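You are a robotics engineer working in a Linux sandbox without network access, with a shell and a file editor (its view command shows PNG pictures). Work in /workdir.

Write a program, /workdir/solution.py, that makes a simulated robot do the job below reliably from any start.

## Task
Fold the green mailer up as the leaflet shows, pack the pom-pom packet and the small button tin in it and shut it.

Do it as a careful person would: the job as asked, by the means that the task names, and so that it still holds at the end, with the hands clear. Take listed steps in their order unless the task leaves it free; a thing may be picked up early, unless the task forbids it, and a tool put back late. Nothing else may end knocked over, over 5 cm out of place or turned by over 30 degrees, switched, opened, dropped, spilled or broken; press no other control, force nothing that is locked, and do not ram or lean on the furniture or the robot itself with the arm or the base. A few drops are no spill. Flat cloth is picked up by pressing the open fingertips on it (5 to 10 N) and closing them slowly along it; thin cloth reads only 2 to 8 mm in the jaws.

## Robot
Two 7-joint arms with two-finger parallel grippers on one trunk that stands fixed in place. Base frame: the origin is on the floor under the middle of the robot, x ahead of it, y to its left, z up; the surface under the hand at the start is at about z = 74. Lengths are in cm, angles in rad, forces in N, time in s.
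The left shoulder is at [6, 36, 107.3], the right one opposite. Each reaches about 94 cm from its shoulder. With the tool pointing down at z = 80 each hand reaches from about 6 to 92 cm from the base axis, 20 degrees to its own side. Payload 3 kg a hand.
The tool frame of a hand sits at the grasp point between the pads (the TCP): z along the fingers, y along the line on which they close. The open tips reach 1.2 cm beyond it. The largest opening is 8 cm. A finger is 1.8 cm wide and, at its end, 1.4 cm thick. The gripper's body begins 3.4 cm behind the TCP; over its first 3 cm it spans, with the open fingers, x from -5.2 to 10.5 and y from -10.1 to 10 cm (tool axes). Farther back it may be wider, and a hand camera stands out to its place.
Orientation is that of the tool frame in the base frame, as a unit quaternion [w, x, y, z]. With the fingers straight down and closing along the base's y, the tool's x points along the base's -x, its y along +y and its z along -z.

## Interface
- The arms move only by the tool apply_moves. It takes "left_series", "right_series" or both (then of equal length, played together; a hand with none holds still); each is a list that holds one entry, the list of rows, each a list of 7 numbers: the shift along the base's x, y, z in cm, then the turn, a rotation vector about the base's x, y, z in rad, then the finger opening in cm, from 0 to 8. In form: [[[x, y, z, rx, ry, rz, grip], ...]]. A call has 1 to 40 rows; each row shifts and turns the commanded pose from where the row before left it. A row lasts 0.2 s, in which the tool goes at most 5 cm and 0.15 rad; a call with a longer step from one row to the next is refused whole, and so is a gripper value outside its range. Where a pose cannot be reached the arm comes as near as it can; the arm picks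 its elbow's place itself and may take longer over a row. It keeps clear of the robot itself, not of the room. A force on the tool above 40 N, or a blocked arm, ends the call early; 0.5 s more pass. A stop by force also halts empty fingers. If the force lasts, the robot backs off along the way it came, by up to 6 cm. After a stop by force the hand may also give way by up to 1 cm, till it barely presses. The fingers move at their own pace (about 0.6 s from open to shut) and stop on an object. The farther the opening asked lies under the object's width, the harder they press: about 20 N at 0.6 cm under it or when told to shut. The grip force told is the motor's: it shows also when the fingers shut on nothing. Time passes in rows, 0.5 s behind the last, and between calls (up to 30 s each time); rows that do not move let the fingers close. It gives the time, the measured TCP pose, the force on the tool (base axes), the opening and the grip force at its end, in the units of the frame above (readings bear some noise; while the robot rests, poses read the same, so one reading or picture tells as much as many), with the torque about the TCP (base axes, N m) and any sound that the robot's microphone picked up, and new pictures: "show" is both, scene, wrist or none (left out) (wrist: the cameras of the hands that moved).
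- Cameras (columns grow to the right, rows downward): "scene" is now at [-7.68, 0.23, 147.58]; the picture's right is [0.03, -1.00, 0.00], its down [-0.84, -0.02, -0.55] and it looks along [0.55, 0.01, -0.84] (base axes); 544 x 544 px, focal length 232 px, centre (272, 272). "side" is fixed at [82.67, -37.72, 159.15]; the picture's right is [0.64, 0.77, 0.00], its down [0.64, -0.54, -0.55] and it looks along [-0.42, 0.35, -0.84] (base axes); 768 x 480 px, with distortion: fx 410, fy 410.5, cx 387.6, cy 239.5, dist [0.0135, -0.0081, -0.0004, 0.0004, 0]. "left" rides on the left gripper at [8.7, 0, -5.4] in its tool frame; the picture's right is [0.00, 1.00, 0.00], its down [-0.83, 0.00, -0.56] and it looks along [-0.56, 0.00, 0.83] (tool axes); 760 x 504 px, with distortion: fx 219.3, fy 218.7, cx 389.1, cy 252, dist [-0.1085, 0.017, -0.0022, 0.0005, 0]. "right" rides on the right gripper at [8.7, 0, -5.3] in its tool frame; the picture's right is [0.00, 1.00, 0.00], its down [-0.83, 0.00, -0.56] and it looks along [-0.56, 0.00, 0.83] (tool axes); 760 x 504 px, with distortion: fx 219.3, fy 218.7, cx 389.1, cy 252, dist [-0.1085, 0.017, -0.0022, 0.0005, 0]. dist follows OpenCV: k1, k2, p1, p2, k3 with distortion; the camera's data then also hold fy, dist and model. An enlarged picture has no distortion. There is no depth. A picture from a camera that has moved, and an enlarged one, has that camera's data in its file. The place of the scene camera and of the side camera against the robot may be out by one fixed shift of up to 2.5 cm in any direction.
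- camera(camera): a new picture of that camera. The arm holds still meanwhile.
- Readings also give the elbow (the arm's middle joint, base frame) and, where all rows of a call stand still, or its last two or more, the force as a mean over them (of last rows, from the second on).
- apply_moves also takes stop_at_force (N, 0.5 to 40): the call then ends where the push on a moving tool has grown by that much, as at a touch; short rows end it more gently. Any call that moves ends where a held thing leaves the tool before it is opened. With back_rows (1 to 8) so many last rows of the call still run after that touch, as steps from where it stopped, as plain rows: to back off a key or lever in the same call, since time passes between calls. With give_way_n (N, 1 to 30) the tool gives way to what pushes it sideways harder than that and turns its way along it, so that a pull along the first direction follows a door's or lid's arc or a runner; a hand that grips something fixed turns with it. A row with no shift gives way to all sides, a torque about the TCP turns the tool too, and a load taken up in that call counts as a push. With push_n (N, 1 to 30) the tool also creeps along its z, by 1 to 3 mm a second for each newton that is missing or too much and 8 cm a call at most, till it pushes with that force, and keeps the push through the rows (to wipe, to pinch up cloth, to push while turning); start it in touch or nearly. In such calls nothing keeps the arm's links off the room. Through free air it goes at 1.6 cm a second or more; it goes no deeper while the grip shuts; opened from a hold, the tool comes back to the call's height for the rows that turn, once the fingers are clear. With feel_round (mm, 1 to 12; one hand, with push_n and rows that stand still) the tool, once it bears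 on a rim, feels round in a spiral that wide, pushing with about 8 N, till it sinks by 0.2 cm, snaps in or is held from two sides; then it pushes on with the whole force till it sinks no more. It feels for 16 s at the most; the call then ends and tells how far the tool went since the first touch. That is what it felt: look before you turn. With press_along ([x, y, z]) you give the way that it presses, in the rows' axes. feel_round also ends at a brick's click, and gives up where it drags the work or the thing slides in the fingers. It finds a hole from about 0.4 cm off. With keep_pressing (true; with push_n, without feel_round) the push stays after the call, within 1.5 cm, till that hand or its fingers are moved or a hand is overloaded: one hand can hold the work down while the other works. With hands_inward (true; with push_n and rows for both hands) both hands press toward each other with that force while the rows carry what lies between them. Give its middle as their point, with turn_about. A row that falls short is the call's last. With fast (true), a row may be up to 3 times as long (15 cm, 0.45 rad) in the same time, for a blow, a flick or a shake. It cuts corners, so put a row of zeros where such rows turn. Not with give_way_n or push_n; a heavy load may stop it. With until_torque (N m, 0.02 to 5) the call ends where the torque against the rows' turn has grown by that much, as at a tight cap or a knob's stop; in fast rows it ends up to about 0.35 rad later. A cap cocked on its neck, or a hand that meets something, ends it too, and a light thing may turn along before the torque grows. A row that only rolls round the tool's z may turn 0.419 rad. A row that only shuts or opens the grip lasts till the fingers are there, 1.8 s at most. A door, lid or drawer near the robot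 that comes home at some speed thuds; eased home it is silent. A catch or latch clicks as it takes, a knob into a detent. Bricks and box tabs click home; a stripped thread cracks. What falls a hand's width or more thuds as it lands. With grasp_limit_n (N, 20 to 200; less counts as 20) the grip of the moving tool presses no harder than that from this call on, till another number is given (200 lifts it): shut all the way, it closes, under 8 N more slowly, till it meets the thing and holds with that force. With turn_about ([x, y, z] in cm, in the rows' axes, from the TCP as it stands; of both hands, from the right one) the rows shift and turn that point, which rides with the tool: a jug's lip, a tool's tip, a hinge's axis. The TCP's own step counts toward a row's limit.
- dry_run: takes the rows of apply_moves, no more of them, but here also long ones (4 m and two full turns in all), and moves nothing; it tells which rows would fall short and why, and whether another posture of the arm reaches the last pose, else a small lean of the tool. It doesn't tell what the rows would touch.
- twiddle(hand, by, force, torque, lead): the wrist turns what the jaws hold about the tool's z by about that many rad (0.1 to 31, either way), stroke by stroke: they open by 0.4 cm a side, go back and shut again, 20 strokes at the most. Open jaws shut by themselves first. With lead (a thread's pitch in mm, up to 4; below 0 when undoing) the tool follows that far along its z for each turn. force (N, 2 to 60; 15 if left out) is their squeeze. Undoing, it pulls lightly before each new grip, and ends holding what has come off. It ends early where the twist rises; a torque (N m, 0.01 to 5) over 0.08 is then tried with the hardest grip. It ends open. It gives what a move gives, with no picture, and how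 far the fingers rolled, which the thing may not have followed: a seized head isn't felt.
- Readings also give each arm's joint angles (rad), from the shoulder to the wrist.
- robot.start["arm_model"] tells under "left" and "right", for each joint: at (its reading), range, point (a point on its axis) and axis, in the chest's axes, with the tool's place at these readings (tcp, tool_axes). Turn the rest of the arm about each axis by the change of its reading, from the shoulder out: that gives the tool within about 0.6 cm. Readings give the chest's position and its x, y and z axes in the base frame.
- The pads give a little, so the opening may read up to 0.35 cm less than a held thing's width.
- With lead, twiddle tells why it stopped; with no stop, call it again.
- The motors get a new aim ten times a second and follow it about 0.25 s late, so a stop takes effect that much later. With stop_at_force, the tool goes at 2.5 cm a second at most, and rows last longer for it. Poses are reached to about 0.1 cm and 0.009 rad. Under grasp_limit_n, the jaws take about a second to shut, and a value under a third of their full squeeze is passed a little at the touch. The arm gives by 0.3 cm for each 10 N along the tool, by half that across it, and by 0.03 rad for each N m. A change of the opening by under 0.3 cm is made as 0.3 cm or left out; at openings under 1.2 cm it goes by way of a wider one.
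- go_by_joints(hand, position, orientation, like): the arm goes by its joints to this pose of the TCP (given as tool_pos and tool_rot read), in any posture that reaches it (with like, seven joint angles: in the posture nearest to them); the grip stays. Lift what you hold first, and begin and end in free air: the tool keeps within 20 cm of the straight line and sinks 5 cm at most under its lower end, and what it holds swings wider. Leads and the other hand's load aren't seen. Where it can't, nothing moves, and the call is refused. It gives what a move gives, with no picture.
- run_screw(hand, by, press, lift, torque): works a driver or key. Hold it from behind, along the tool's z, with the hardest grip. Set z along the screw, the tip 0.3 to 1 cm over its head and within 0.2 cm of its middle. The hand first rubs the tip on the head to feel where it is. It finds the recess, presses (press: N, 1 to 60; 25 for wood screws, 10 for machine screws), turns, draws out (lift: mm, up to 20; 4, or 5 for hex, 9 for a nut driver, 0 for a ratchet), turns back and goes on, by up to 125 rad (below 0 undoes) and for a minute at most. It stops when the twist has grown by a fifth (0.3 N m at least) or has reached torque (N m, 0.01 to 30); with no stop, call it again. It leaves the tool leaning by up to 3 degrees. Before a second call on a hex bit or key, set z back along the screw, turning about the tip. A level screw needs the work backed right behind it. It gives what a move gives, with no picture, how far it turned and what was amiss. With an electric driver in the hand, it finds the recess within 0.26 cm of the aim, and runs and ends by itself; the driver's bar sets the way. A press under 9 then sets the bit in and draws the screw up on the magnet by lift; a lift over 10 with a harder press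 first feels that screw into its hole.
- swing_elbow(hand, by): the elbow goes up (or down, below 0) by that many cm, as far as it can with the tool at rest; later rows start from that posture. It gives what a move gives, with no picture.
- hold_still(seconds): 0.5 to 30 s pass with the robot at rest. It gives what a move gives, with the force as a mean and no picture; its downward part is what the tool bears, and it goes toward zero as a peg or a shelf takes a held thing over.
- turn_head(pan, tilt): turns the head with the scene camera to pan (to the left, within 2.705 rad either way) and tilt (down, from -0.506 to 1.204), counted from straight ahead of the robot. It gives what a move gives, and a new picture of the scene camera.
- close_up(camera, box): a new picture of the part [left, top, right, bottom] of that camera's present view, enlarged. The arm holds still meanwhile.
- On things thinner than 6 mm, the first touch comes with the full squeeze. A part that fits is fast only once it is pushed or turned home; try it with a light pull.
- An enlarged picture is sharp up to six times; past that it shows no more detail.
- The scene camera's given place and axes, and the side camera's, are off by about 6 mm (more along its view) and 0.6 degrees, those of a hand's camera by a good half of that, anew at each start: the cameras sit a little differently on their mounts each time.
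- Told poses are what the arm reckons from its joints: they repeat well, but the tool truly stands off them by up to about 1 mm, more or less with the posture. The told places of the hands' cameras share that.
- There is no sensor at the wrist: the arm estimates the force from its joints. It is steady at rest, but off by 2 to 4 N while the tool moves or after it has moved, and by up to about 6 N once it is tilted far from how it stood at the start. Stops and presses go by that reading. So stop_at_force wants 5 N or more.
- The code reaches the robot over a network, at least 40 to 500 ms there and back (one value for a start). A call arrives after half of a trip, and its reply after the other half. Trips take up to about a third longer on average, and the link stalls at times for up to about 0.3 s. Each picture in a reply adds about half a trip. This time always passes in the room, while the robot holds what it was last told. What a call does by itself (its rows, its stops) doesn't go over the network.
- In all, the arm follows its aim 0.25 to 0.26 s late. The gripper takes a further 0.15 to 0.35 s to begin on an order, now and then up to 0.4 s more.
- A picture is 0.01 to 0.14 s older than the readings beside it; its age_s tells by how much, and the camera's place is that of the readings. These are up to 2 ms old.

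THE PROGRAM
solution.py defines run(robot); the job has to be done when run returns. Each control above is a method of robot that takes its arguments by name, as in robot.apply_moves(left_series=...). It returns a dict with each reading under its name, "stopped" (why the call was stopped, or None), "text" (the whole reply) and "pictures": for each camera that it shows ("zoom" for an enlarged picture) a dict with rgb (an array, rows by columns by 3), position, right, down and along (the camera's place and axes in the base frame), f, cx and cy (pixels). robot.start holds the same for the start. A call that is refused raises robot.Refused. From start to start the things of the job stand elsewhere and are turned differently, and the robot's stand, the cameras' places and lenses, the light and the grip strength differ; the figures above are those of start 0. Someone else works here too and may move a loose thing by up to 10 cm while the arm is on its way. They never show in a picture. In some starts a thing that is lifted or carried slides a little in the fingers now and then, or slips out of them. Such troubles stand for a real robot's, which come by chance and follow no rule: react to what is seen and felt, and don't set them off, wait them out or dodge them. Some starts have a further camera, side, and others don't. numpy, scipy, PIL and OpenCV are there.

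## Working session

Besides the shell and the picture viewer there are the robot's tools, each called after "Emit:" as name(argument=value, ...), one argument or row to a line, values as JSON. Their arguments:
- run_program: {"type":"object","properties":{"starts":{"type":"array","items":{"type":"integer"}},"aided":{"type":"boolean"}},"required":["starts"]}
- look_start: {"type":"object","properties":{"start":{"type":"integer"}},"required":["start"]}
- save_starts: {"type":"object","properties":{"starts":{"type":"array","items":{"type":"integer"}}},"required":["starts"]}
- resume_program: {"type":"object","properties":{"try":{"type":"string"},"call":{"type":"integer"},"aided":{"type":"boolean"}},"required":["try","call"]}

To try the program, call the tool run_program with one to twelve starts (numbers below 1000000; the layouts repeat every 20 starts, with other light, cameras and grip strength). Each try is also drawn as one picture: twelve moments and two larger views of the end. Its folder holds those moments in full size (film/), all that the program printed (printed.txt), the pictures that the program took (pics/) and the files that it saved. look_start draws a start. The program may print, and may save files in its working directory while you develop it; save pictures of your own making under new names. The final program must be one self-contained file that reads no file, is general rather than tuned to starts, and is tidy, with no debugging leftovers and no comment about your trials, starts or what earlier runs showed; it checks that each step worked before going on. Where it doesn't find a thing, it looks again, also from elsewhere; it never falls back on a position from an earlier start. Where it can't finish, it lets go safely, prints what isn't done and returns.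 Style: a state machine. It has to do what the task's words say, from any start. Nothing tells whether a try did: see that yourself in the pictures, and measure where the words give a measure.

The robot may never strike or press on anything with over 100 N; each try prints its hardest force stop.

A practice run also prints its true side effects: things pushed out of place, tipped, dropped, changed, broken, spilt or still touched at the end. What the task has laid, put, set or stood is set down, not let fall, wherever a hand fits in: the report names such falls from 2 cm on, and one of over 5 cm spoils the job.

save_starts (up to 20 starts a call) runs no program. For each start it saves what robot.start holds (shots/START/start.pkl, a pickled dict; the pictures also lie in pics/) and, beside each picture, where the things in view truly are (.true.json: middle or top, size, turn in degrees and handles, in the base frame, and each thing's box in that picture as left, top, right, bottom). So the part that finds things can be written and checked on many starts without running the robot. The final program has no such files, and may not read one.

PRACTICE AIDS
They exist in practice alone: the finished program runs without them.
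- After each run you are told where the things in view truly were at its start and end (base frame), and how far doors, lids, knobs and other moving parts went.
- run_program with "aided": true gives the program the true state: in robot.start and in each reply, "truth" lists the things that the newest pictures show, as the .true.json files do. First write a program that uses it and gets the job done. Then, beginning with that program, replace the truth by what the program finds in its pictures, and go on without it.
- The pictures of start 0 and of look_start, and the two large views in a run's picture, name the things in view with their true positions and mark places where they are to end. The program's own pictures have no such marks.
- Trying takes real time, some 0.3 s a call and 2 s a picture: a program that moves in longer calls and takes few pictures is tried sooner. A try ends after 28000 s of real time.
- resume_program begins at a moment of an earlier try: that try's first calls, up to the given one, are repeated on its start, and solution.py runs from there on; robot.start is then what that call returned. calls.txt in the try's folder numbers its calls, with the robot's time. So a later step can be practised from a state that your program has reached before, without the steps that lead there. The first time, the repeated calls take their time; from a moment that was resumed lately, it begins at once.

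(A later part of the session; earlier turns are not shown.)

```bash
cd /workdir; wc -l src/*.py; cat src/1_geometry.py
```

```text
  180 src/1_geometry.py
  296 src/2_vision.py
  154 src/3_arms.py
  228 src/4_strokes.py
  107 src/5_pushing.py
  123 src/6_cell.py
  274 src/7_job.py
 1362 total
"""Fold the green mailer, pack the pom-pom packet and the button tin in it, and shut it.

Lengths are in cm and angles in degrees. The mailer's own frame has its origin under the middle
of the base, x toward the lid and y to the left. Strokes are written in that frame for the left
hand (side +1) and are mirrored for the right one (side -1).
"""
from collections import namedtuple
from dataclasses import dataclass, field, replace
from functools import partial

import cv2
import numpy as np
from scipy.optimize import least_squares, minimize
from scipy.spatial.transform import Rotation

LEFT, RIGHT = 1, -1
HAND = {LEFT: "left", RIGHT: "right"}


class Trouble(Exception):
    """A step did not go as it should."""


class Dropped(Trouble):
    """What a hand held has left it."""


# ---------------------------------------------------------------- geometry

def vec(*values):
    return np.array(values, float)


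def cos_sin(angle):
    return np.cos(np.radians(angle)), np.sin(np.radians(angle))


def wrap(angle):
    return (angle + 180) % 360 - 180


def turn(axis, angle):
    return Rotation.from_rotvec(vec(*axis) * np.radians(angle)).as_matrix()


def rotvec(matrix):
    return Rotation.from_matrix(matrix).as_rotvec()


def lean(toward, by, camera):
    """A hand whose top leans toward one azimuth, with its camera standing toward another."""
    c, s = cos_sin(toward)
    return turn((-s, c, 0), by) @ turn((0, 0, 1), camera) @ np.diag([1.0, -1.0, -1.0])


class Pose(namedtuple("Pose", "p R grip")):
    """The TCP's place, the tool's axes and the opening (None keeps it)."""

    def shifted(self, x=0.0, y=0.0, z=0.0):
        return self._replace(p=self.p + vec(x, y, z))

    def opened(self, grip):
        return self._replace(grip=grip)


def tip_at(point, R, grip=None, tip=(0, 0, 1.2)):
    """The pose that puts a point of the fingers, given in tool axes, at a place."""
    return Pose(vec(*point) - R @ vec(*tip), R, grip)


@dataclass(frozen=True)
class Frame:
    """A place and a heading on the table."""
    x: float
    y: float
    z: float
    yaw: float

    @property
    def R(self):
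        return turn((0, 0, 1), self.yaw)

    def world(self, points):
        return np.asarray(points, float) @ self.R.T + vec(self.x, self.y, self.z)

    def local(self, points):
        return (np.asarray(points, float) - vec(self.x, self.y, self.z)) @ self.R

    def pose(self, side, pose):
        """A left-hand pose in this frame, as the hand on that side takes it."""
        mirror = np.diag([1.0, side, 1.0])
        return Pose(self.world(mirror @ pose.p), self.R @ mirror @ pose.R @ mirror, pose.grip)

    def off(self, other):
        """How far the two frames are apart, at a hand's width from their origins."""
        return np.hypot(self.x - other.x, self.y - other.y) + 0.2 * abs(wrap(self.yaw - other.yaw))


# ---------------------------------------------------------------- the mailer's card

CARD = 0.3
WALL_X, WALL_TOP, SIDE_Y = 5.65, 6.6, 9.32
CENTRE = vec(5, 0, 0)  # of the flat blank's weight
LID_HINGE, LID_LENGTH = vec(5.8, 0, 6.45), 10.97
Panel = namedtuple("Panel", "parent hinge outward corners")


def cut_panels():
    """The blank: each panel with its parent, its hinge and its outline as it lies flat."""
    def both(half):
        return half + [(x, -y) for x, y in reversed(half)]

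    notch = [(-11.87 + 1.1 * c, 1.1 * s) for c, s in map(cos_sin, (15, 45, 70, 90))]
    corner = map(cos_sin, (0, 22, 45, 68, 90))
    ear = [(11.7, 8.99), (11.55, 11.85), (10.1, 14.25), (6.45, 14.25), (6.0, 13.9), (5.95, 8.99)]
    wing = [(22.4, 8.2), (20.5, 13.65), (17.0, 13.65), (16.1, 13.1), (14.4, 11.9), (13.4, 10.9),
            (12.8, 10.0), (12.35, 8.9), (12.3, 8.2)]
    panels = {
        "base": (None, (0, 0), (1, 0), both([(-5.65, 9.32), (5.65, 9.32)])),
        "front": ("base", (-5.65, 0), (-1, 0), both(notch + [(-11.87, 9.05), (-5.65, 9.05)])),
        "back": ("base", (5.65, 0), (1, 0), both([(5.65, 9.05), (11.95, 9.05)])),
        "lid": ("back", (11.95, 0), (1, 0), both([(11.95, 8.3), (22.92, 8.3)])),
        "flap": ("lid", (22.92, 0), (1, 0), both([(22.92, 7.8)] + [(26.2 + 2.42 * s, 5.38 + 2.42 * c) for c, s in corner])),
    }
    for s, name in HAND.items():
        for part, parent, y, corners in (
                ("front ear", "front", 8.99, [(-x, y) for x, y in ear]),
                ("back ear", "back", 8.99, ear),
                ("wing", "lid", 8.2, wing),
                ("outer", "base", 9.32, [(-5.85, 9.32), (-5.85, 15.63), (5.85, 15.63), (5.85, 9.32)]),
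                ("top", name + " outer", 15.63, [(-5.4, 15.63), (-5.4, 16.31), (5.4, 16.31), (5.4, 15.63)]),
                ("inner", name + " top", 16.31, [(-5.4, 16.31), (-5.1, 22.5), (5.1, 22.5), (5.4, 16.31)])):
            panels[f"{name} {part}"] = (parent, (0, s * y), (0, s), [(a, s * b) for a, b in corners])
    return {name: Panel(parent, vec(*hinge, 0), vec(*outward, 0), np.array([(x, y, 0.0) for x, y in corners]))
            for name, (parent, hinge, outward, corners) in panels.items()}


def along_rim(corners, step=0.5):
    """Points round an outline, each with the outward normal of its edge."""
    ahead = np.roll(corners, -1, 0)
    sense = np.sign(np.cross(corners, ahead)[:, 2].sum())
    points, normals = [], []
    for a, b in zip(corners, ahead):
        length = np.linalg.norm(b - a)
        count = int(length / step) + 1
        points += [a + (b - a) * (i + 0.5) / count for i in range(count)]
        normals += [np.cross(b - a, vec(0, 0, sense)) / length] * count
    return np.array(points), np.array(normals)


PANELS = cut_panels()
RIMS = {name: along_rim(panel.corners) for name, panel in PANELS.items()}


@dataclass(frozen=True)
class Mailer(Frame):
    """Where the mailer is and how far each of its creases is folded."""
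    folds: dict = field(default_factory=dict)

    def folded(self, folds):
        return replace(self, folds={**self.folds, **folds})

    def placements(self):
        """For each panel, the turn and shift that take it from the flat blank to where it is."""
        placed = {"base": (self.R, vec(self.x, self.y, self.z + CARD / 2))}
        for name, (parent, hinge, outward, _) in PANELS.items():
            if parent and self.folds.get(name):
                R, t = placed[parent]
                fold = turn((outward[1], -outward[0], 0), self.folds[name])
                placed[name] = R @ fold, t + R @ (hinge - fold @ hinge)
            elif parent:
                placed[name] = placed[parent]
        return placed

    def faces(self, eye):
        """The same, for the face of each panel that is seen from a point."""
        return {name: (R, t + R[:, 2] * np.sign(R[:, 2] @ (eye - t)) * CARD / 2)
                for name, (R, t) in self.placements().items()}
```

```bash
cd /workdir; cat src/2_vision.py
```

```text
# ---------------------------------------------------------------- pictures

HEAD_MOUNT, HAND_MOUNT = vec(2, 2, 2, 0.7, 0.7, 0.7), vec(0.35, 0.35, 1, 0.35, 0.35, 0.35)  # how far off they may sit


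class View:
    """A picture with its camera, put right by a shift (cm) and a turn (degrees) in its own axes."""

    def __init__(self, picture, mount=None):
        self.picture, self.mount = picture, mount
        self.rgb = np.asarray(picture["rgb"])
        self.eye = vec(*picture["position"])
        self.axes = np.array([picture["right"], picture["down"], picture["along"]], float)
        if mount is not None:
            self.eye = self.eye + mount[:3] @ self.axes
            self.axes = Rotation.from_rotvec(np.radians(mount[3:])).as_matrix().T @ self.axes
        self.focal = vec(picture["f"], picture.get("fy", picture["f"]))
        self.centre = vec(picture["cx"], picture["cy"]) - 0.5

    def project(self, points):
        local = (np.asarray(points, float) - self.eye) @ self.axes.T
        x, y = np.moveaxis(local[..., :2] / np.maximum(local[..., 2:], 1e-3), -1, 0)
        if self.picture.get("dist") is not None:
            k1, k2, p1, p2, k3 = self.picture["dist"]
            r2 = np.minimum(x * x + y * y, 8)
            k = 1 + r2 * (k1 + r2 * (k2 + r2 * k3))
            x, y = x * k + 2 * p1 * x * y + p2 * (r2 + 2 * x * x), y * k + p1 * (r2 + 2 * y * y) + 2 * p2 * x * y
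        return np.stack([x, y], -1) * self.focal + self.centre

    def pixel_size(self, point):
        return np.linalg.norm(point - self.eye) / self.focal[0]

    def smooth(self):
        return cv2.GaussianBlur(self.rgb.astype(np.float32), (0, 0), 0.7)


def sample(image, pixels):
    pixels = np.clip(pixels, -9999, 9999).astype(np.float32)
    return cv2.remap(image, pixels[..., 0], pixels[..., 1], cv2.INTER_LINEAR)


def is_green(rgb):
    r, g, b = np.moveaxis(rgb, -1, 0)
    return (g > 1.2 * r + 3) & (g > 1.08 * b + 2)


def is_wood(rgb):
    r, g, b = np.moveaxis(rgb, -1, 0)
    return (r > 1.3 * b + 8) & (r > g)


def is_red(rgb):
    r, g, b = np.moveaxis(rgb, -1, 0)
    return (r > 1.45 * g + 8) & (g - b < 0.28 * (r - g))


def is_blue(rgb):
    r, g, b = np.moveaxis(rgb, -1, 0)
    return (b > 1.2 * r + 8) & (b > 1.1 * g + 2)


def disc(radius):
    size = 2 * max(1, int(round(radius))) + 1
    return cv2.getStructuringElement(cv2.MORPH_ELLIPSE, (size, size))


def fill(shape, polygons):
    mask = np.zeros(shape, np.uint8)
    for polygon in polygons:
        cv2.fillPoly(mask, [np.int32(np.round(np.clip(polygon, -9999, 9999) * 16))], 1, shift=4)
    return mask


class Chart:
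    """A grid over the table; its rows run along x and its columns along y."""

    def __init__(self, step, x=(12, 110), y=(-70, 70)):
        self.step, self.origin = step, vec(x[0], y[0])
        self.x, self.y = np.meshgrid(np.arange(*x, step), np.arange(*y, step), indexing="ij")

    def of(self, view, z, image=None):
        """What a view shows on the level z, as from straight above."""
        points = np.stack([self.x, self.y, np.full_like(self.x, z)], -1)
        return sample(view.smooth() if image is None else image, view.project(points))

    def cells(self, points):
        return ((np.asarray(points)[..., :2] - self.origin) / self.step)[..., ::-1]

    def place(self, cell):
        return vec(*cell)[::-1] * self.step + self.origin


# ---------------------------------------------------------------- finding the mailer

def silhouette(view, mailer):
    return fill(view.rgb.shape[:2], [view.project(PANELS[name].corners @ R.T + t)
                                     for name, (R, t) in mailer.faces(view.eye).items()])


def match_coarsely(view, mailer, yaws):
    """The mailer moved to where its silhouette, cast on the table, covers the green best."""
    chart = Chart(0.6, (-15, 150), (-90, 90))
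    score = chart.of(view, mailer.z + CARD, np.where(is_green(view.smooth()), 1, -1).astype(np.float32))
    best = (-np.inf, mailer)
    for yaw in yaws:
        guess = replace(mailer, yaw=yaw)
        shadows = []
        for name, (R, t) in guess.placements().items():
            rays = PANELS[name].corners @ R.T + t - view.eye
            shadows.append(chart.cells(view.eye + rays * (mailer.z + CARD - view.eye[2]) / rays[:, 2:]))
        low, high = np.floor(np.vstack(shadows).min(0)), np.vstack(shadows).max(0)
        stencil = fill(np.int32(high - low + 2)[::-1], [s - low for s in shadows]).astype(np.float32)
        _, value, _, cell = cv2.minMaxLoc(cv2.matchTemplate(score, stencil, cv2.TM_CCORR))
        if value > best[0]:
            dy, dx = (vec(*cell) - low) * chart.step
            best = value, replace(guess, x=guess.x + dx, y=guess.y + dy)
    return best[1]


def scan_creases(view, mailer, creases):
    """Set each crease to the angle at which the model covers the green and meets its cut edges best."""
    smooth, size = view.smooth(), view.pixel_size(mailer.world(CENTRE))
    green = is_green(smooth).astype(np.uint8)
    worth = np.where(green, 1, np.where(is_wood(smooth), -1, -0.3)) * size ** 2
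    flutes = cv2.GaussianBlur(np.float32(cv2.morphologyEx(green, cv2.MORPH_CLOSE, disc(0.35 / size)) > green),
                              (0, 0), 0.2 / size)

    def score(guess):
        points, normals = (np.vstack(part) for part in zip(*(
            (RIMS[name][0] @ R.T + t, RIMS[name][1] @ R.T) for name, (R, t) in guess.placements().items())))
        facing = ((view.eye - points) * normals).sum(1) > 0
        return (worth * silhouette(view, guess)).sum() + 2 * sample(flutes, view.project(points[None]))[0] @ facing

    for name in creases:
        expected = mailer.folds.get(name, 0)
        best = max(range(-42, 127, 3), key=lambda angle: score(mailer.folded({name: angle})) - 0.02 * abs(angle - expected))
        mailer = mailer.folded({name: best})
    return mailer


def rim_pixels(view, mailer, chosen):
    faces = mailer.faces(view.eye)
    return view.project(np.vstack([RIMS[name][0][which] @ faces[name][0].T + faces[name][1]
                                   for name, which in chosen.items()]))


def find_edges(view, mailer, reach):
    """Pair the points of the model's silhouette with the nearest end of the green.

    Gives the points chosen on each panel, the pixels found, the directions searched and the
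    share of the silhouette that was found, of as much as nothing hides.
    """
    covered, smooth = silhouette(view, mailer).astype(np.float32), view.smooth()
    steps = np.arange(-reach - 2.5, reach + 2.6, 0.5)
    green, greenness = is_green(smooth).astype(np.float32), smooth[..., 1] - smooth[..., 0]
    size = vec(*covered.shape[::-1])
    chosen, found, ways, total = {}, [], [], 0
    for name, (R, t) in mailer.faces(view.eye).items():
        points, normals = RIMS[name]
        pixels = view.project(points @ R.T + t)
        along = view.project((points + 0.2 * np.cross(normals, (0, 0, 1))) @ R.T + t) - pixels
        outward = view.project((points + 0.2 * normals) @ R.T + t) - pixels
        way = along[:, ::-1] * (1, -1) / (np.linalg.norm(along, axis=1, keepdims=True) + 1e-9)
        way *= np.where((way * outward).sum(1, keepdims=True) < 0, -1, 1)
        beyond = pixels[:, None] + way[:, None] * vec(1.6, 3, 5)[:, None]
        outer = (sample(covered, beyond).max(1) < 0.5) & ((pixels > 8) & (pixels < size - 8)).all(1)
        line = pixels[:, None] + way[:, None] * steps[:, None]
        inside = sample(green, line) > 0.5
        ends = inside[:, :-9] & inside[:, 2:-7] & inside[:, 4:-5] & ~inside[:, 5:-4] & ~inside[:, 7:-2]
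        nearest = np.where(ends, abs(steps[4:-5]), np.inf).argmin(1)
        good = outer & ends.any(1)
        window = nearest[:, None] + np.arange(9)
        drop = np.take_along_axis(np.maximum(-np.diff(sample(greenness, line)), 0), window, 1) + 1e-6
        offset = (drop * (steps[window] + 0.25)).sum(1) / drop.sum(1)
        open_to_view = inside[:, -1] | is_wood(sample(smooth, line[:, :1])[:, 0])
        chosen[name], total = good, total + (good | outer & open_to_view).sum()
        found.append((pixels + way * offset[:, None])[good])
        ways.append(way[good])
    found = np.vstack(found)
    return chosen, found, np.vstack(ways), len(found) / max(total, 1)


def fit_edges(pictures, mailer, creases=(), mount=None, loose_mount=None, move=True):
    """Fit the mailer's place, some of its creases and, if it is loose, the camera's mount.

    Gives the mailer, the mount and the share of the silhouette that lies on an edge.
    """
    mount = np.zeros(6) if mount is None else mount
    spread = np.r_[np.full(3, 20 if move else 1e-3), np.full(len(creases), 4.0),
                   np.full(6, 1e-3) if loose_mount is None else loose_mount]
    free = spread > 0.01
    belief = np.r_[np.full(3, 0.5), np.full(len(creases), 1.0), np.full(6, 3.0)][free]

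    def unpack(values):
        change = np.zeros(len(spread))
        change[free] = values * spread[free]
        folds = {name: mailer.folds.get(name, 0) + d for name, d in zip(creases, change[3:])}
        moved = replace(mailer, x=mailer.x + change[0], y=mailer.y + change[1], yaw=wrap(mailer.yaw + change[2]))
        return moved.folded(folds), mount + change[-6:]

    def misses(values, pairs, usual):
        guess, shift = unpack(values)
        gaps = np.concatenate([((rim_pixels(View(picture, shift), guess, chosen) - found) * ways).sum(1)
                               for picture, (chosen, found, ways, _) in zip(pictures, pairs)])
        return np.r_[np.sign(gaps) * usual * np.sqrt(np.log1p((gaps / usual) ** 2)), belief * values]

    values = np.zeros(free.sum())
    for reach in (1.6, 0.9, 0.5, 0.35):
        guess, shift = unpack(values)
        views = [View(picture, shift) for picture in pictures]
        pairs = [find_edges(view, guess, max(2, reach / view.pixel_size(guess.world((0, 0, 0))))) for view in views]
        if min(len(pair[1]) for pair in pairs) < 30:
            return guess, shift, 0.0
        values = least_squares(misses, values, args=(pairs, 0.4 + reach), x_scale="jac", max_nfev=12).x
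    return (*unpack(values), min(pair[3] for pair in pairs))


def fit_mailer(view, mailer, creases):
    """The mailer's place and the angles of some creases, and how well they fit."""
    for _ in range(2 if creases else 1):
        mailer, _, share = fit_edges([view.picture], scan_creases(view, mailer, creases), creases, view.mount)
    return mailer, share


# ---------------------------------------------------------------- the table and the things to pack

Item = namedtuple("Item", "name side colour outline band width spot")
PACKET = Item("pom-pom packet", LEFT, is_red, vec((4.25, 2.4), (-4.25, 2.4), (-4.25, -2.4), (4.25, -2.4)),
              band=(0.5, 2.1), width=4.8, spot=(-0.6, 2.9))
TIN = Item("button tin", RIGHT, is_blue, 2.7 * vec(*map(cos_sin, range(0, 360, 15))),
           band=(1.8, 2.3), width=5.3, spot=(-1.2, -3.2))


def woodiness(chart, view, mailer):
    """How like the table round the mailer each cell is, from 0 to about 1; NaN on the mailer."""
    top = chart.of(view, mailer.z)
    card = cv2.dilate(chart.of(view, mailer.z, silhouette(view, mailer)), disc(1 / chart.step))
    ring = cv2.dilate(card, disc(4 / chart.step)) > card
    light = top.sum(-1)
    usual_light = np.percentile(light[ring], 70)
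    warmth = (top[..., 0] - top[..., 2]) / np.maximum(light, usual_light / 1.5)
    return np.where(card, np.nan, warmth / np.percentile(warmth[ring], 65))


def find_table_edge(view, mailer):
    """The x of the table's near edge, from a view that looks toward the robot; or None."""
    x, y, _ = mailer.world(CENTRE)
    chart = Chart(0.1, (14, x + 2), (y - 32, y + 32))
    profile = np.nanmedian(woodiness(chart, view, mailer), 1)
    off = np.flatnonzero(profile < 0.55)
    return float(chart.x[off[-1], 0]) if len(off) and off[-1] < len(profile) - 30 else None


def find_far_limit(view, mailer, edge):
    """The x up to which the middle of the table is free."""
    chart = Chart(0.5, (edge + 2, edge + 60), (-26, 26))
    taken = (woodiness(chart, view, mailer) < 0.55).astype(np.uint8)
    taken = cv2.morphologyEx(taken, cv2.MORPH_OPEN, np.ones((3, 25), np.uint8))
    return float(chart.x[(taken > 0) & (chart.x > edge + 25)].min(initial=edge + 60))


def item_silhouette(view, item, place):
    corners = [place.world(np.c_[item.outline, np.full(len(item.outline), z)]) for z in item.band]
    return cv2.convexHull(view.project(np.vstack(corners)).astype(np.float32))[:, 0]


def find_item(view, item, level, edge, near=None):
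    """Where the item lies flat on a level: the patch of its colour that fits its shape, or None."""
    chart = Chart(0.25, (edge - 2, edge + 48), (-58, 58))
    coloured = item.colour(view.smooth()).astype(np.uint8)
    count, patches, stats, centres = cv2.connectedComponentsWithStats(
        cv2.morphologyEx(chart.of(view, level + item.band[1], coloured), cv2.MORPH_CLOSE, disc(5)))
    area = cv2.contourArea(np.float32(item.outline)) / chart.step ** 2
    fits = []
    for patch in range(1, count):
        if not 0.3 < stats[patch, cv2.CC_STAT_AREA] / area < 2.5:
            continue
        guess = Frame(*chart.place(centres[patch]), level, 0.0)
        if near is None or np.hypot(guess.x - near.x, guess.y - near.y) < 3:
            cells = np.argwhere(patches == patch) * chart.step + chart.origin
            pixels = view.project(np.c_[cells, np.full(len(cells), level + item.band[1])])
            fits.append(fit_item(view, item, guess, cv2.convexHull(pixels.astype(np.float32))[:, 0]))
    overlap, place = max(fits, key=lambda fit: fit[0], default=(0, None))
    return place if overlap > 0.6 else None


def fit_item(view, item, guess, hull):
    def mismatch(values):
        model = item_silhouette(view, item, Frame(values[0], values[1], guess.z, 20 * values[2]))
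        common = cv2.intersectConvexConvex(model, hull)[0]
        return -common / (cv2.contourArea(model) + cv2.contourArea(hull) - common)

    start = min((vec(guess.x, guess.y, yaw / 20) for yaw in range(-90, 90, 10)), key=mismatch)
    best = minimize(mismatch, start, method="Nelder-Mead",
                    options={"initial_simplex": start + np.r_[np.zeros((1, 3)), np.eye(3) / 2], "xatol": 0.01})
    return -best.fun, Frame(best.x[0], best.x[1], guess.z, (20 * best.x[2] + 90) % 180 - 90)
```

```bash
cd /workdir; cat src/3_arms.py src/4_strokes.py
```

```text
# ---------------------------------------------------------------- the arms

class Arms:
    """Moves the hands through poses and keeps the latest readings."""

    def __init__(self, robot):
        self.robot, self.reading = robot, robot.start
        self.model = robot.start["arm_model"]
        self.aim = {side: self.pose(side) for side in HAND}
        self.clicks = 0

    def call(self, control, **arguments):
        try:
            self.reading = getattr(self.robot, control)(**arguments)
        except self.robot.Refused as refusal:
            raise Trouble(f"the robot refused a move: {refusal}") from None
        self.clicks += sum(line.count("click") for line in self.reading["text"].splitlines() if line.startswith("heard"))

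    def read(self, side, name):
        return np.asarray(self.reading[f"{HAND[side]}_{name}"], float)

    def pose(self, side):
        R = Rotation.from_quat(np.roll(self.read(side, "tool_rot"), -1)).as_matrix()
        return Pose(self.read(side, "tool_pos"), R, float(np.clip(self.read(side, "opening"), 0, 8)))

    def force(self, side):
        return self.read(side, "contact_force")

    def take_stock(self, side):
        self.aim[side] = self.pose(side).opened(self.aim[side].grip)

    def wait(self, seconds):
        self.call("hold_still", seconds=seconds)

    def rows_through(self, paths, speed, spin):
        """Cut the paths into rows; gives for each hand the rows and the poses that they reach."""
        rows, poses = {side: [] for side in paths}, {side: [self.aim[side]] for side in paths}
        for goals in zip(*paths.values()):
            legs = {side: (poses[side][-1], goal) for side, goal in zip(paths, goals)}
            steps = {side: np.r_[b.p - a.p, rotvec(b.R @ a.R.T)] for side, (a, b) in legs.items()}
            count = max(max(np.linalg.norm(d[:3]) / speed, np.linalg.norm(d[3:]) / spin) for d in steps.values())
            count = max(1, int(np.ceil(count - 1e-6)))
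            for side, (a, b) in legs.items():
                grip, step = float(a.grip if b.grip is None else b.grip), steps[side] / count
                rows[side] += [[*map(float, step), grip]] * count
                poses[side] += [Pose(a.p + step[:3] * i, Rotation.from_rotvec(step[3:] * i).as_matrix() @ a.R, grip)
                                for i in range(1, count + 1)]
        return rows, poses

    def move_both(self, paths, speed=3.0, spin=0.14, **options):
        """Play paths of equal length, at most so many cm and rad a row. True if a touch ended them."""
        rows, poses = self.rows_through(paths, speed, spin)
        for first in range(0, len(next(iter(rows.values()))), 40):
            series = {f"{HAND[side]}_series": [rows[side][first:first + 40]] for side in paths}
            self.call("apply_moves", **series, **options)
            for side in paths:
                self.aim[side] = poses[side][:first + 41][-1]
            stop = self.reading["stopped"]
            if stop:
                for side in HAND if "limit" in stop else paths:
                    self.take_stock(side)
                if "left the tool" in stop:
                    raise Dropped(stop)
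                if "stop_at_force" in options:
                    return True
                raise Trouble(stop)
            for side in paths:
                if f"{HAND[side]} hand out of reach" in self.reading["text"]:
                    wanted = self.aim[side]
                    self.take_stock(side)
                    if np.linalg.norm(self.aim[side].p - wanted.p) > 1.5:
                        raise Trouble(f"the {HAND[side]} hand can't reach")
        if any(abs(self.read(side, "opening") - self.aim[side].grip) > 0.3 and self.read(side, "grip_force") < 10
               for side in paths):
            self.wait(0.7)
        return False

    def move(self, side, *path, **options):
        return self.move_both({side: path}, **options)

    def open(self, side, grip, **options):
        try:
            self.move(side, self.aim[side].opened(grip), **options)
        except Dropped:
            self.move(side, self.aim[side].opened(grip), **options)

    def forward(self, side, joints):
        """The tool's place and axes in the chest's frame, and their derivatives by the joints."""
        model = self.model[HAND[side]]
        R, t, points, axes = np.eye(3), np.zeros(3), [], []
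        for point, axis, change in zip(np.array(model["point"]), np.array(model["axis"]), joints - model["at"]):
            points.append(R @ point + t)
            axes.append(R @ axis)
            link = Rotation.from_rotvec(axis * change).as_matrix()
            R, t = R @ link, t + R @ (point - link @ point)
        p = R @ model["tcp"] + t
        return p, R @ np.transpose(model["tool_axes"]), np.r_[np.cross(axes, p - points).T, np.transpose(axes) * 30]

    def posture(self, side, pose, like):
        """Joint angles near the given ones that reach a pose; the shoulder stays if it can."""
        chest = np.array(self.reading["chest axes"])
        p, R = chest @ (pose.p - self.reading["chest position"]), chest @ pose.R
        low, high = np.transpose(self.model[HAND[side]]["range"])
        joints = np.radians(vec(*like))
        for step in range(120):
            at, axes, slopes = self.forward(side, joints)
            miss = np.r_[p - at, rotvec(R @ axes.T) * 30]
            if np.linalg.norm(miss) < 0.02:
                break
            slopes[:, 0] *= step >= 60
            change = slopes.T @ np.linalg.solve(slopes @ slopes.T + np.eye(6), miss * min(1, 6 / np.linalg.norm(miss)))
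            joints = np.clip(joints + change, low + 0.05, high - 0.05)
        return joints

    def swing(self, side, pose, like):
        """Go to a pose in free air by the joints, into a posture like the given one."""
        joints = self.posture(side, pose, like)
        for _ in range(3):
            self.call("go_by_joints", hand=HAND[side], position=pose.p.tolist(), like=joints.tolist(),
                      orientation=np.roll(Rotation.from_matrix(pose.R).as_quat(), 1).tolist())
            self.take_stock(side)
            if np.linalg.norm(self.aim[side].p - pose.p) < 0.5:
                return
        raise Trouble(f"the {HAND[side]} arm can't take its posture")

    def press(self, side, pose, newtons):
        """Come down on a pose that just touches, and bear on it with a steady force."""
        def sag(force):
            return pose.R @ (vec(0.02, 0.02, 0.032) * (force @ pose.R))

        self.move(side, pose.shifted(z=0.8), speed=1.5)
        self.wait(0.5)
        idle, wanted = self.force(side), vec(0, 0, newtons)
        self.move(side, pose, pose.shifted(*-0.75 * sag(wanted)), speed=0.2)
        for _ in range(4):
            missing = wanted - (self.force(side) - idle)
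            if abs(missing).max() < 2:
                break
            self.move(side, self.aim[side].shifted(*-0.8 * sag(missing)), speed=0.15)
        if self.force(side)[2] - idle[2] < newtons / 2:
            raise Trouble(f"the {HAND[side]} hand found nothing to bear on")

    def hover(self, side, gap):
        """Feel for the surface just under the hand, then hold the fingertips that far above it."""
        if not self.move(side, self.aim[side].shifted(z=-2.5), speed=0.1, stop_at_force=6):
            raise Trouble("no table under the hand")
        wanted = self.pose(side).p[2] + gap
        self.move(side, self.aim[side].shifted(z=gap + 0.3), speed=0.3)
        for _ in range(4):
            miss = wanted - self.pose(side).p[2]
            if abs(miss) < 0.03:
                break
            self.move(side, self.aim[side].shifted(z=0.85 * miss), speed=0.1)

# ---------------------------------------------------------------- holds and strokes

DOWN = lean(0, 0, 180)
UPRIGHT = (0, 10, 10, 135, 0, 30, -20)  # the arm's posture for a hand that points down
GRASP_SLANT, GRASP_HEIGHT = 12, 1.1
Leg = namedtuple("Leg", "poses speed spin dwell", defaults=(3.0, 0.14, 0))
Stroke = namedtuple("Stroke", "like legs")  # the arm's posture, and the legs to play in it
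Hold = namedtuple("Hold", "like pose way newtons wall", defaults=(0, CARD))  # a press, or a pinch on a wall

ON_BASE = Hold((40, 35, 0, 120, 25, 58, 20), tip_at((3.2, 3, 0.8), lean(0, 38, 180), 8), (2, 0, 8), 24)
ON_BACK = Hold((-10, 50, 35, 108, 10, 50, 42), tip_at((10, 7, 0.8), lean(40, 38, 210), 0), (5, 1, 9), 16)
ON_SIDE = Hold((-20, 30, 30, 141, -30, 12, -55), tip_at((0, 20.3, 0.45), lean(90, 10, 90), 8), (0, 2, 9), 15)
ON_RIM = Hold((0, 25, 15, 130, 90, 80, 15), tip_at((0, 9.15, 6.6), lean(90, 78, -90), 8, (-0.9, 0, 1)), (0, 5, 4), 16)
HANDLE = Hold((-15, 10, 40, 140, 0, 30, -70), tip_at((-WALL_X, 3, 4.6), lean(90, 0, 90), 4), (0, 0, 19))
LEVER = HANDLE._replace(pose=tip_at((-WALL_X, 7, 4.6), lean(90, 15, 90), 4))
FRONT_PINCH = Hold((-15, -1, 28, 147, 59, 42, -126), tip_at((-WALL_X, 5.9, 5.2), lean(90, 36, 90), 4), (-0.5, 5, 9))
SIDE_PINCH = Hold((0, 15, 35, 150, -130, 50, -26), tip_at((-1.7, 9, 5.3), lean(180, 55, 0), 3.5), (-5, 0, 7), wall=0.95)


def item_grasp(x, y, z, slant=GRASP_SLANT):
    """The fingertips at a place, the hand leaning clear of the upright lid."""
    return tip_at((x, y, z), lean(180, slant, 180), tip=(0, 0, 1))


def front_wall_stroke():
    """Catch the overhanging edge on the fingers' slant, then carry the wall well past upright."""
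    def by_slant(angle):
        c, s = cos_sin(angle)
        return tip_at((-WALL_X - 6.02 * c, 3, 6.02 * s), lean(180, 28, 0), 0, (0.9, 0, 0.1))

    def by_tip(angle):
        c, s = cos_sin(angle)
        R = lean(180, np.interp(angle, (60, 90, 145), (28, 15, 30)), 0)
        return tip_at((-WALL_X - 5.1 * c - 0.15 * s, 3, 0.15 + 5.1 * s - 0.15 * c), R, 0, (0.8, 0, 1.15))

    start = by_slant(0)
    return Stroke((20, 28, 38, 149, -104, 40, -26), [
        Leg([start.shifted(-1.5, 0, 12), start.shifted(-1.5, 0, 3)]),
        Leg([start.shifted(-1.3, 0, -0.4)], 1.0),
        Leg([start.shifted(-0.5, 0, -0.4), *map(by_slant, range(0, 31, 5))], 0.25),
        Leg([*map(by_tip, (*range(30, 141, 10), 146))], 0.6, dwell=6),
        Leg([*map(by_tip, range(140, 59, -10)), by_tip(60).shifted(-1, 0, 5)], 1.0)])


def lever_pose(angle):
    """The pinch on the front wall, with the base lifted about the back wall's crease."""
    c, s = cos_sin(angle)
    R, foot = turn((0, 1, 0), 0.4 * angle), vec(-WALL_X, 0, 0)
    return Pose(vec(WALL_X - 2 * WALL_X * c, 0, 2 * WALL_X * s) + R @ (LEVER.pose.p - foot), R @ LEVER.pose.R, None)


def back_wall_stroke(rest):
    """Get under the raised end of the lid, sweep it over and slide down to press the wall itself."""
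    def behind(angle, radius, slant):
        c, s = cos_sin(angle)
        R, out = lean(0, slant, 180), vec(s, 0, -c)
        tip = min(vec((0.9, 0, 1), (0.7, 0, 1.2), (-0.9, 0, 1), (-0.7, 0, 1.2)), key=lambda corner: R @ corner @ out)
        return tip_at(vec(WALL_X + radius * c, 0, 0.15 + radius * s) + 0.15 * out, R, 0, tip)

    rise = [behind(a, np.interp(a, (rest, 55, 100), (22.6, 22.1, 21)), np.interp(a, (20, 100), (-10, 18)))
            for a in np.linspace(rest - 3, 100, 14)]
    over = [behind(*key) for key in ((120, 21, 25), (128, 17, 33), (135, 12, 33), (142, 8, 30),
                                     (147, 5.8, 25), (152, 5.7, 21), (158, 5.7, 17))]
    start, end = behind(rest - 5, 24.8, -10), behind(78, 21, 13)
    return Stroke((20, 45, 18, 80, -20, 55, 32), [
        Leg([start.shifted(-6, 8, 12), start.shifted(z=7), start]),
        Leg(rise + over[:4], 1.1),
        Leg(over[4:], 0.4, dwell=6),
        Leg([*over[-2::-1], rise[-1], end, end.shifted(z=5), end.shifted(-2, 20, 5)], 1.5)])


def flap_pusher(hinge, angle, toward, slant, camera, grip, radius, height):
    """Open jaws astride an upright flap, the outer pad bearing on it as it swings to the front."""
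    c, s = cos_sin(angle)
    R, along, inward = lean(toward, slant, camera), vec(-s, c, 0), vec(-c, -s, 0)
    y = -np.sign(R[:, 1] @ inward) * grip / 2
    pose = tip_at(vec(*hinge, height) + radius * along, R, grip, (0, y, 1.2))
    pad = pose.p + vec(*[(x, y, z) for x in (-0.9, 0.9) for z in (0, 1.2)]) @ R.T
    return pose.shifted(*-inward * (((pad - vec(*hinge, 0)) @ inward).max() + CARD / 2))


def back_ear_stroke():
    way = [flap_pusher((WALL_X, 8.99), *key) for key in (
        (0, 88, 28, 92, 8, 4.5, 1.4), (15, 90, 28, 96, 7.8, 4.5, 1.4), (30, 94, 28, 106, 6.8, 4.5, 1.7),
        (50, 102, 25, 130, 5.4, 4.5, 2.8), (70, 120, 17, 156, 4.4, 4.5, 3.6), (90, 180, 13, 174, 3.4, 4.5, 3.8),
        (110, 200, 15, 180, 3, 4.5, 4), (130, 200, 16, 180, 3, 4.4, 4.1), (150, 195, 17, 180, 3, 4.3, 4.2),
        (165, 190, 17, 180, 3, 4.2, 4.2), (175, 190, 17, 180, 3, 4.2, 4.2))]
    loose = way[5].opened(4)
    return Stroke((-5, 22, 18, 131, 50, 34, -122), [
        Leg([way[0].shifted(2.5, 6, 3), way[0].shifted(2.5)]),
        Leg(way[:9], 0.5, 0.08),
        Leg(way[9:], 0.4, dwell=5),
        Leg([*way[9:5:-1], loose, loose.shifted(-1, 1, 6)], 1.2)])


def front_ear_stroke():
    def pushing(angle):
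        c, s = cos_sin(angle)
        radius, height = np.interp(angle, (-20, 40), (4.4, 4.1)), np.interp(angle, (30, 145), (2.3, 3.5))
        point = vec(-WALL_X, 8.99, height) + radius * vec(s, c, 0) - CARD / 2 * vec(c, -s, 0)
        return tip_at(point, lean(90, 38, 180), 8, (np.interp(angle, (85, 95), (-0.8, 0.8)), 4, 1.2))

    way = [*map(pushing, (*range(-20, 121, 20), 135, 145))]
    return Stroke((10, 10, 10, 140, 80, 30, -50), [
        Leg([way[0].shifted(-2, 2, 6), way[0].shifted(-2, 0, 0.3), way[0]], 2.0),
        Leg(way[:3], 0.5, 0.1),
        Leg(way[3:], 0.7, 0.1, dwell=5),
        Leg([*way[8:4:-1], way[5].shifted(0, 2, 6)], 1.2)])


def back_wall_nudge():
    """Tip the back wall in by its lid and let it come back slowly, so that it stays upright."""
    def at(x, y, z):
        return tip_at((x, y, z), DOWN, 0)

    return Stroke(UPRIGHT, [
        Leg([at(4, 20, 27), at(15.5, 4, 27), at(15.5, 4, 20)]),
        Leg([at(10, 4, 21), at(3.3, 4, 21.3)], 0.8, dwell=2),
        Leg([at(9, 4, 21.3), at(11, 4, 27)], 0.5),
        Leg([at(2, 20, 27)])])


def side_hook(x, y, z, slant=33):
    return tip_at((x, y, z), lean(90, slant, 180), 8, (0, 4, 1.2))


def side_arc(angle):
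    """The outer pad under the end of the side's panels, which stand at an angle."""
    (c, s), slant = cos_sin(angle), np.interp(angle, (30, 90), (33, 15))
    lean_c, lean_s = cos_sin(slant)
    y = SIDE_Y + 13.2 * c + 0.15 * s - 1.5 * lean_s + np.interp(angle, (50, 90), (0, 0.3))
    return side_hook(np.interp(angle, (15, 60), (-4.2, -2)), y, 0.15 + 13.2 * s - 1.5 * lean_c, slant)


def roll_stroke():
    """Stand the side up and roll its inner panel over the ears, ending with the jaws astride both."""
    def jaws(y, z, grip, slant=19):
        c, s = cos_sin(slant)
        return Pose(vec(np.interp(z, (5, 10), (-1.8, -3)), y + grip / 2, z + 1.2 * c + 0.7 * s), lean(180, slant, 180), grip)

    def standing(angle):
        c, s = cos_sin(angle)
        return jaws(SIDE_Y + 13.2 * c + 0.15 * s + 1.45, 13.2 * s - 2, 4.9)

    def rolling(angle):
        (c, s), (half_c, half_s) = cos_sin(angle), cos_sin(angle / 2)
        radius = np.interp(angle, (0, 90), (4.7, 5.4))
        return jaws(SIDE_Y - 0.68 * half_s - radius * s + 0.15 * c + 1.45, 6.46 + 0.68 * half_c + radius * c + 0.15 * s, 4.9)

    def astride(angle):
        c, s = cos_sin(angle)
        y = 8.64 - 4.05 * c - 0.15 * s
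        return jaws(y, 6.55 - 4.05 * s + 0.15 * c, 9.5 - y, np.interp(angle, (10, 50), (19, 4)))

    return Stroke((15, -12, -4, 152, -12, 21, 21), [
        Leg([standing(38).shifted(z=8), standing(38)], 2.0),
        Leg([*map(standing, range(38, 91, 4))], 0.8),
        Leg([*map(rolling, range(10, 91, 10))], 0.6),
        *[Leg([astride(angle)], 0.25) for angle in (10, 25, 40, 50, 60, 70)]])


def side_jaws(y, z, grip):
    return Pose(vec(-1.8, y, z), lean(180, 4, 180), grip)


def wing_stroke():
    """Like a back ear, but higher and ahead of the hinge, as the lid gives way to the push."""
    way = [flap_pusher((5.3 - 2.2 * cos_sin(key[0])[0] * min(1, (key[0] + 5) / 20), 8.2), *key, 4, 11.5) for key in (
        (-5, 88, 28, 92, 8), (15, 90, 28, 96, 7.8), (30, 94, 28, 106, 6.8), (50, 102, 25, 130, 5.4),
        (70, 120, 19, 156, 4.4), (90, 180, 18, 174, 3.4), (110, 195, 20, 180, 3), (130, 195, 20, 180, 3),
        (145, 190, 20, 180, 3), (155, 190, 20, 180, 3))]
    loose = way[5].opened(4.5)
    return Stroke((-10, 18, 33, 135, 41, 26, -104), [
        Leg([way[0].shifted(2.5, 8, 3), way[0].shifted(2.5)]),
        Leg(way, 0.5, 0.08, dwell=5),
        Leg(way[-2:4:-1], 1.2),
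        Leg([loose, loose.shifted(-3, 1, 8)])])


def lid_end(lid, y):
    """The flap's crease, with the lid leaning forward by an angle from upright."""
    c, s = cos_sin(lid)
    return LID_HINGE + vec(-LID_LENGTH * s, y, LID_LENGTH * c)


def flap_stroke(rest):
    """Pinch the tuck flap and kink it against the lid, which bends back meanwhile."""
    def along_flap(lid, flap, grip=None, radius=4.6):
        c, s = cos_sin(flap)
        return Pose(lid_end(lid, 3.5) + radius * vec(-s, 0, c), lean(180, flap, 90), grip)

    start = along_flap(rest, rest, 4)
    return Stroke((-10, 24, 46, 112, -21, 53, -44), [
        Leg([start.shifted(0, 16, 8), start.shifted(z=6), start], 2.0),
        Leg([start.opened(1.2)]), Leg([start.opened(0)]),
        Leg([along_flap(*key) for key in ((-12, 15), (-25, 30), (-35, 45), (-45, 60))], 0.5, 0.08, dwell=5),
        Leg([along_flap(-30, 45), along_flap(-20, 40)], 0.7),
        Leg([along_flap(-20, 40, 4)]), Leg([along_flap(-20, 40, 4, 10)])])


def closing_stroke():
    """Take lid and flap between the fingertips, steer the flap in behind the front wall and press home."""
    def jaws(front, slant, grip):
        c, s = cos_sin(slant)
        return tip_at(front + vec(c, 0, s) * grip / 2, lean(180, slant, 90), grip)

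    def on_flap(lid, flap, slant, slack=0.0):
        c, s = cos_sin(lid + flap)
        front = lid_end(lid, 3) + 4.2 * vec(-s, 0, c) + 0.15 * vec(c, 0, s)
        (c, s), across = cos_sin(lid), cos_sin(lid - slant)[0]
        return jaws(front, slant, min(8, (0.15 - (front - lid_end(lid, 3)) @ vec(c, 0, s)) / across + slack))

    def on_lid(lid, x, z):
        (c, s), front = cos_sin(lid), vec(x, 3, z)
        return jaws(front, np.degrees(np.arcsin((0.15 - (front - LID_HINGE) @ vec(c, 0, s)) / 6)) - 90 + lid, 6)

    steer = [on_flap(*key) for key in (
        (-20, 70, -15, 3.6), (-18, 90, -15, 3.6), (-17, 104, -15, 3.6), (-17, 104, -15, 2.4), (-17, 104, -15, 1.2),
        (-15, 105, -15), (0, 109, -13), (15, 109, -5), (30, 109, 5), (45, 109, 14), (55, 109, 17), (60, 108, 18))]
    home = [on_lid(*key) for key in ((66, -4.8, 7.1), (72, -4.9, 7.1), (78, -5.1, 7.1), (84, -5.6, 7.3),
                                     (89, -6, 7.3), (93, -6, 7.3), (96, -6, 7.3))]
    return Stroke((-10, 24, 46, 112, -21, 53, -44), [
        Leg([steer[0].shifted(0, 16, 7), steer[0].shifted(z=5), steer[0].shifted(z=1)], 2.0),
        *[Leg([pose], 0.5, 0.08) for pose in steer],
        *[Leg([pose], 0.3, 0.05) for pose in home[:-1]],
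        Leg(home[-1:], 0.3, 0.05, dwell=6),
        Leg([home[-1].shifted(z=1)], 0.3), Leg([home[-1].shifted(z=10)])])
```

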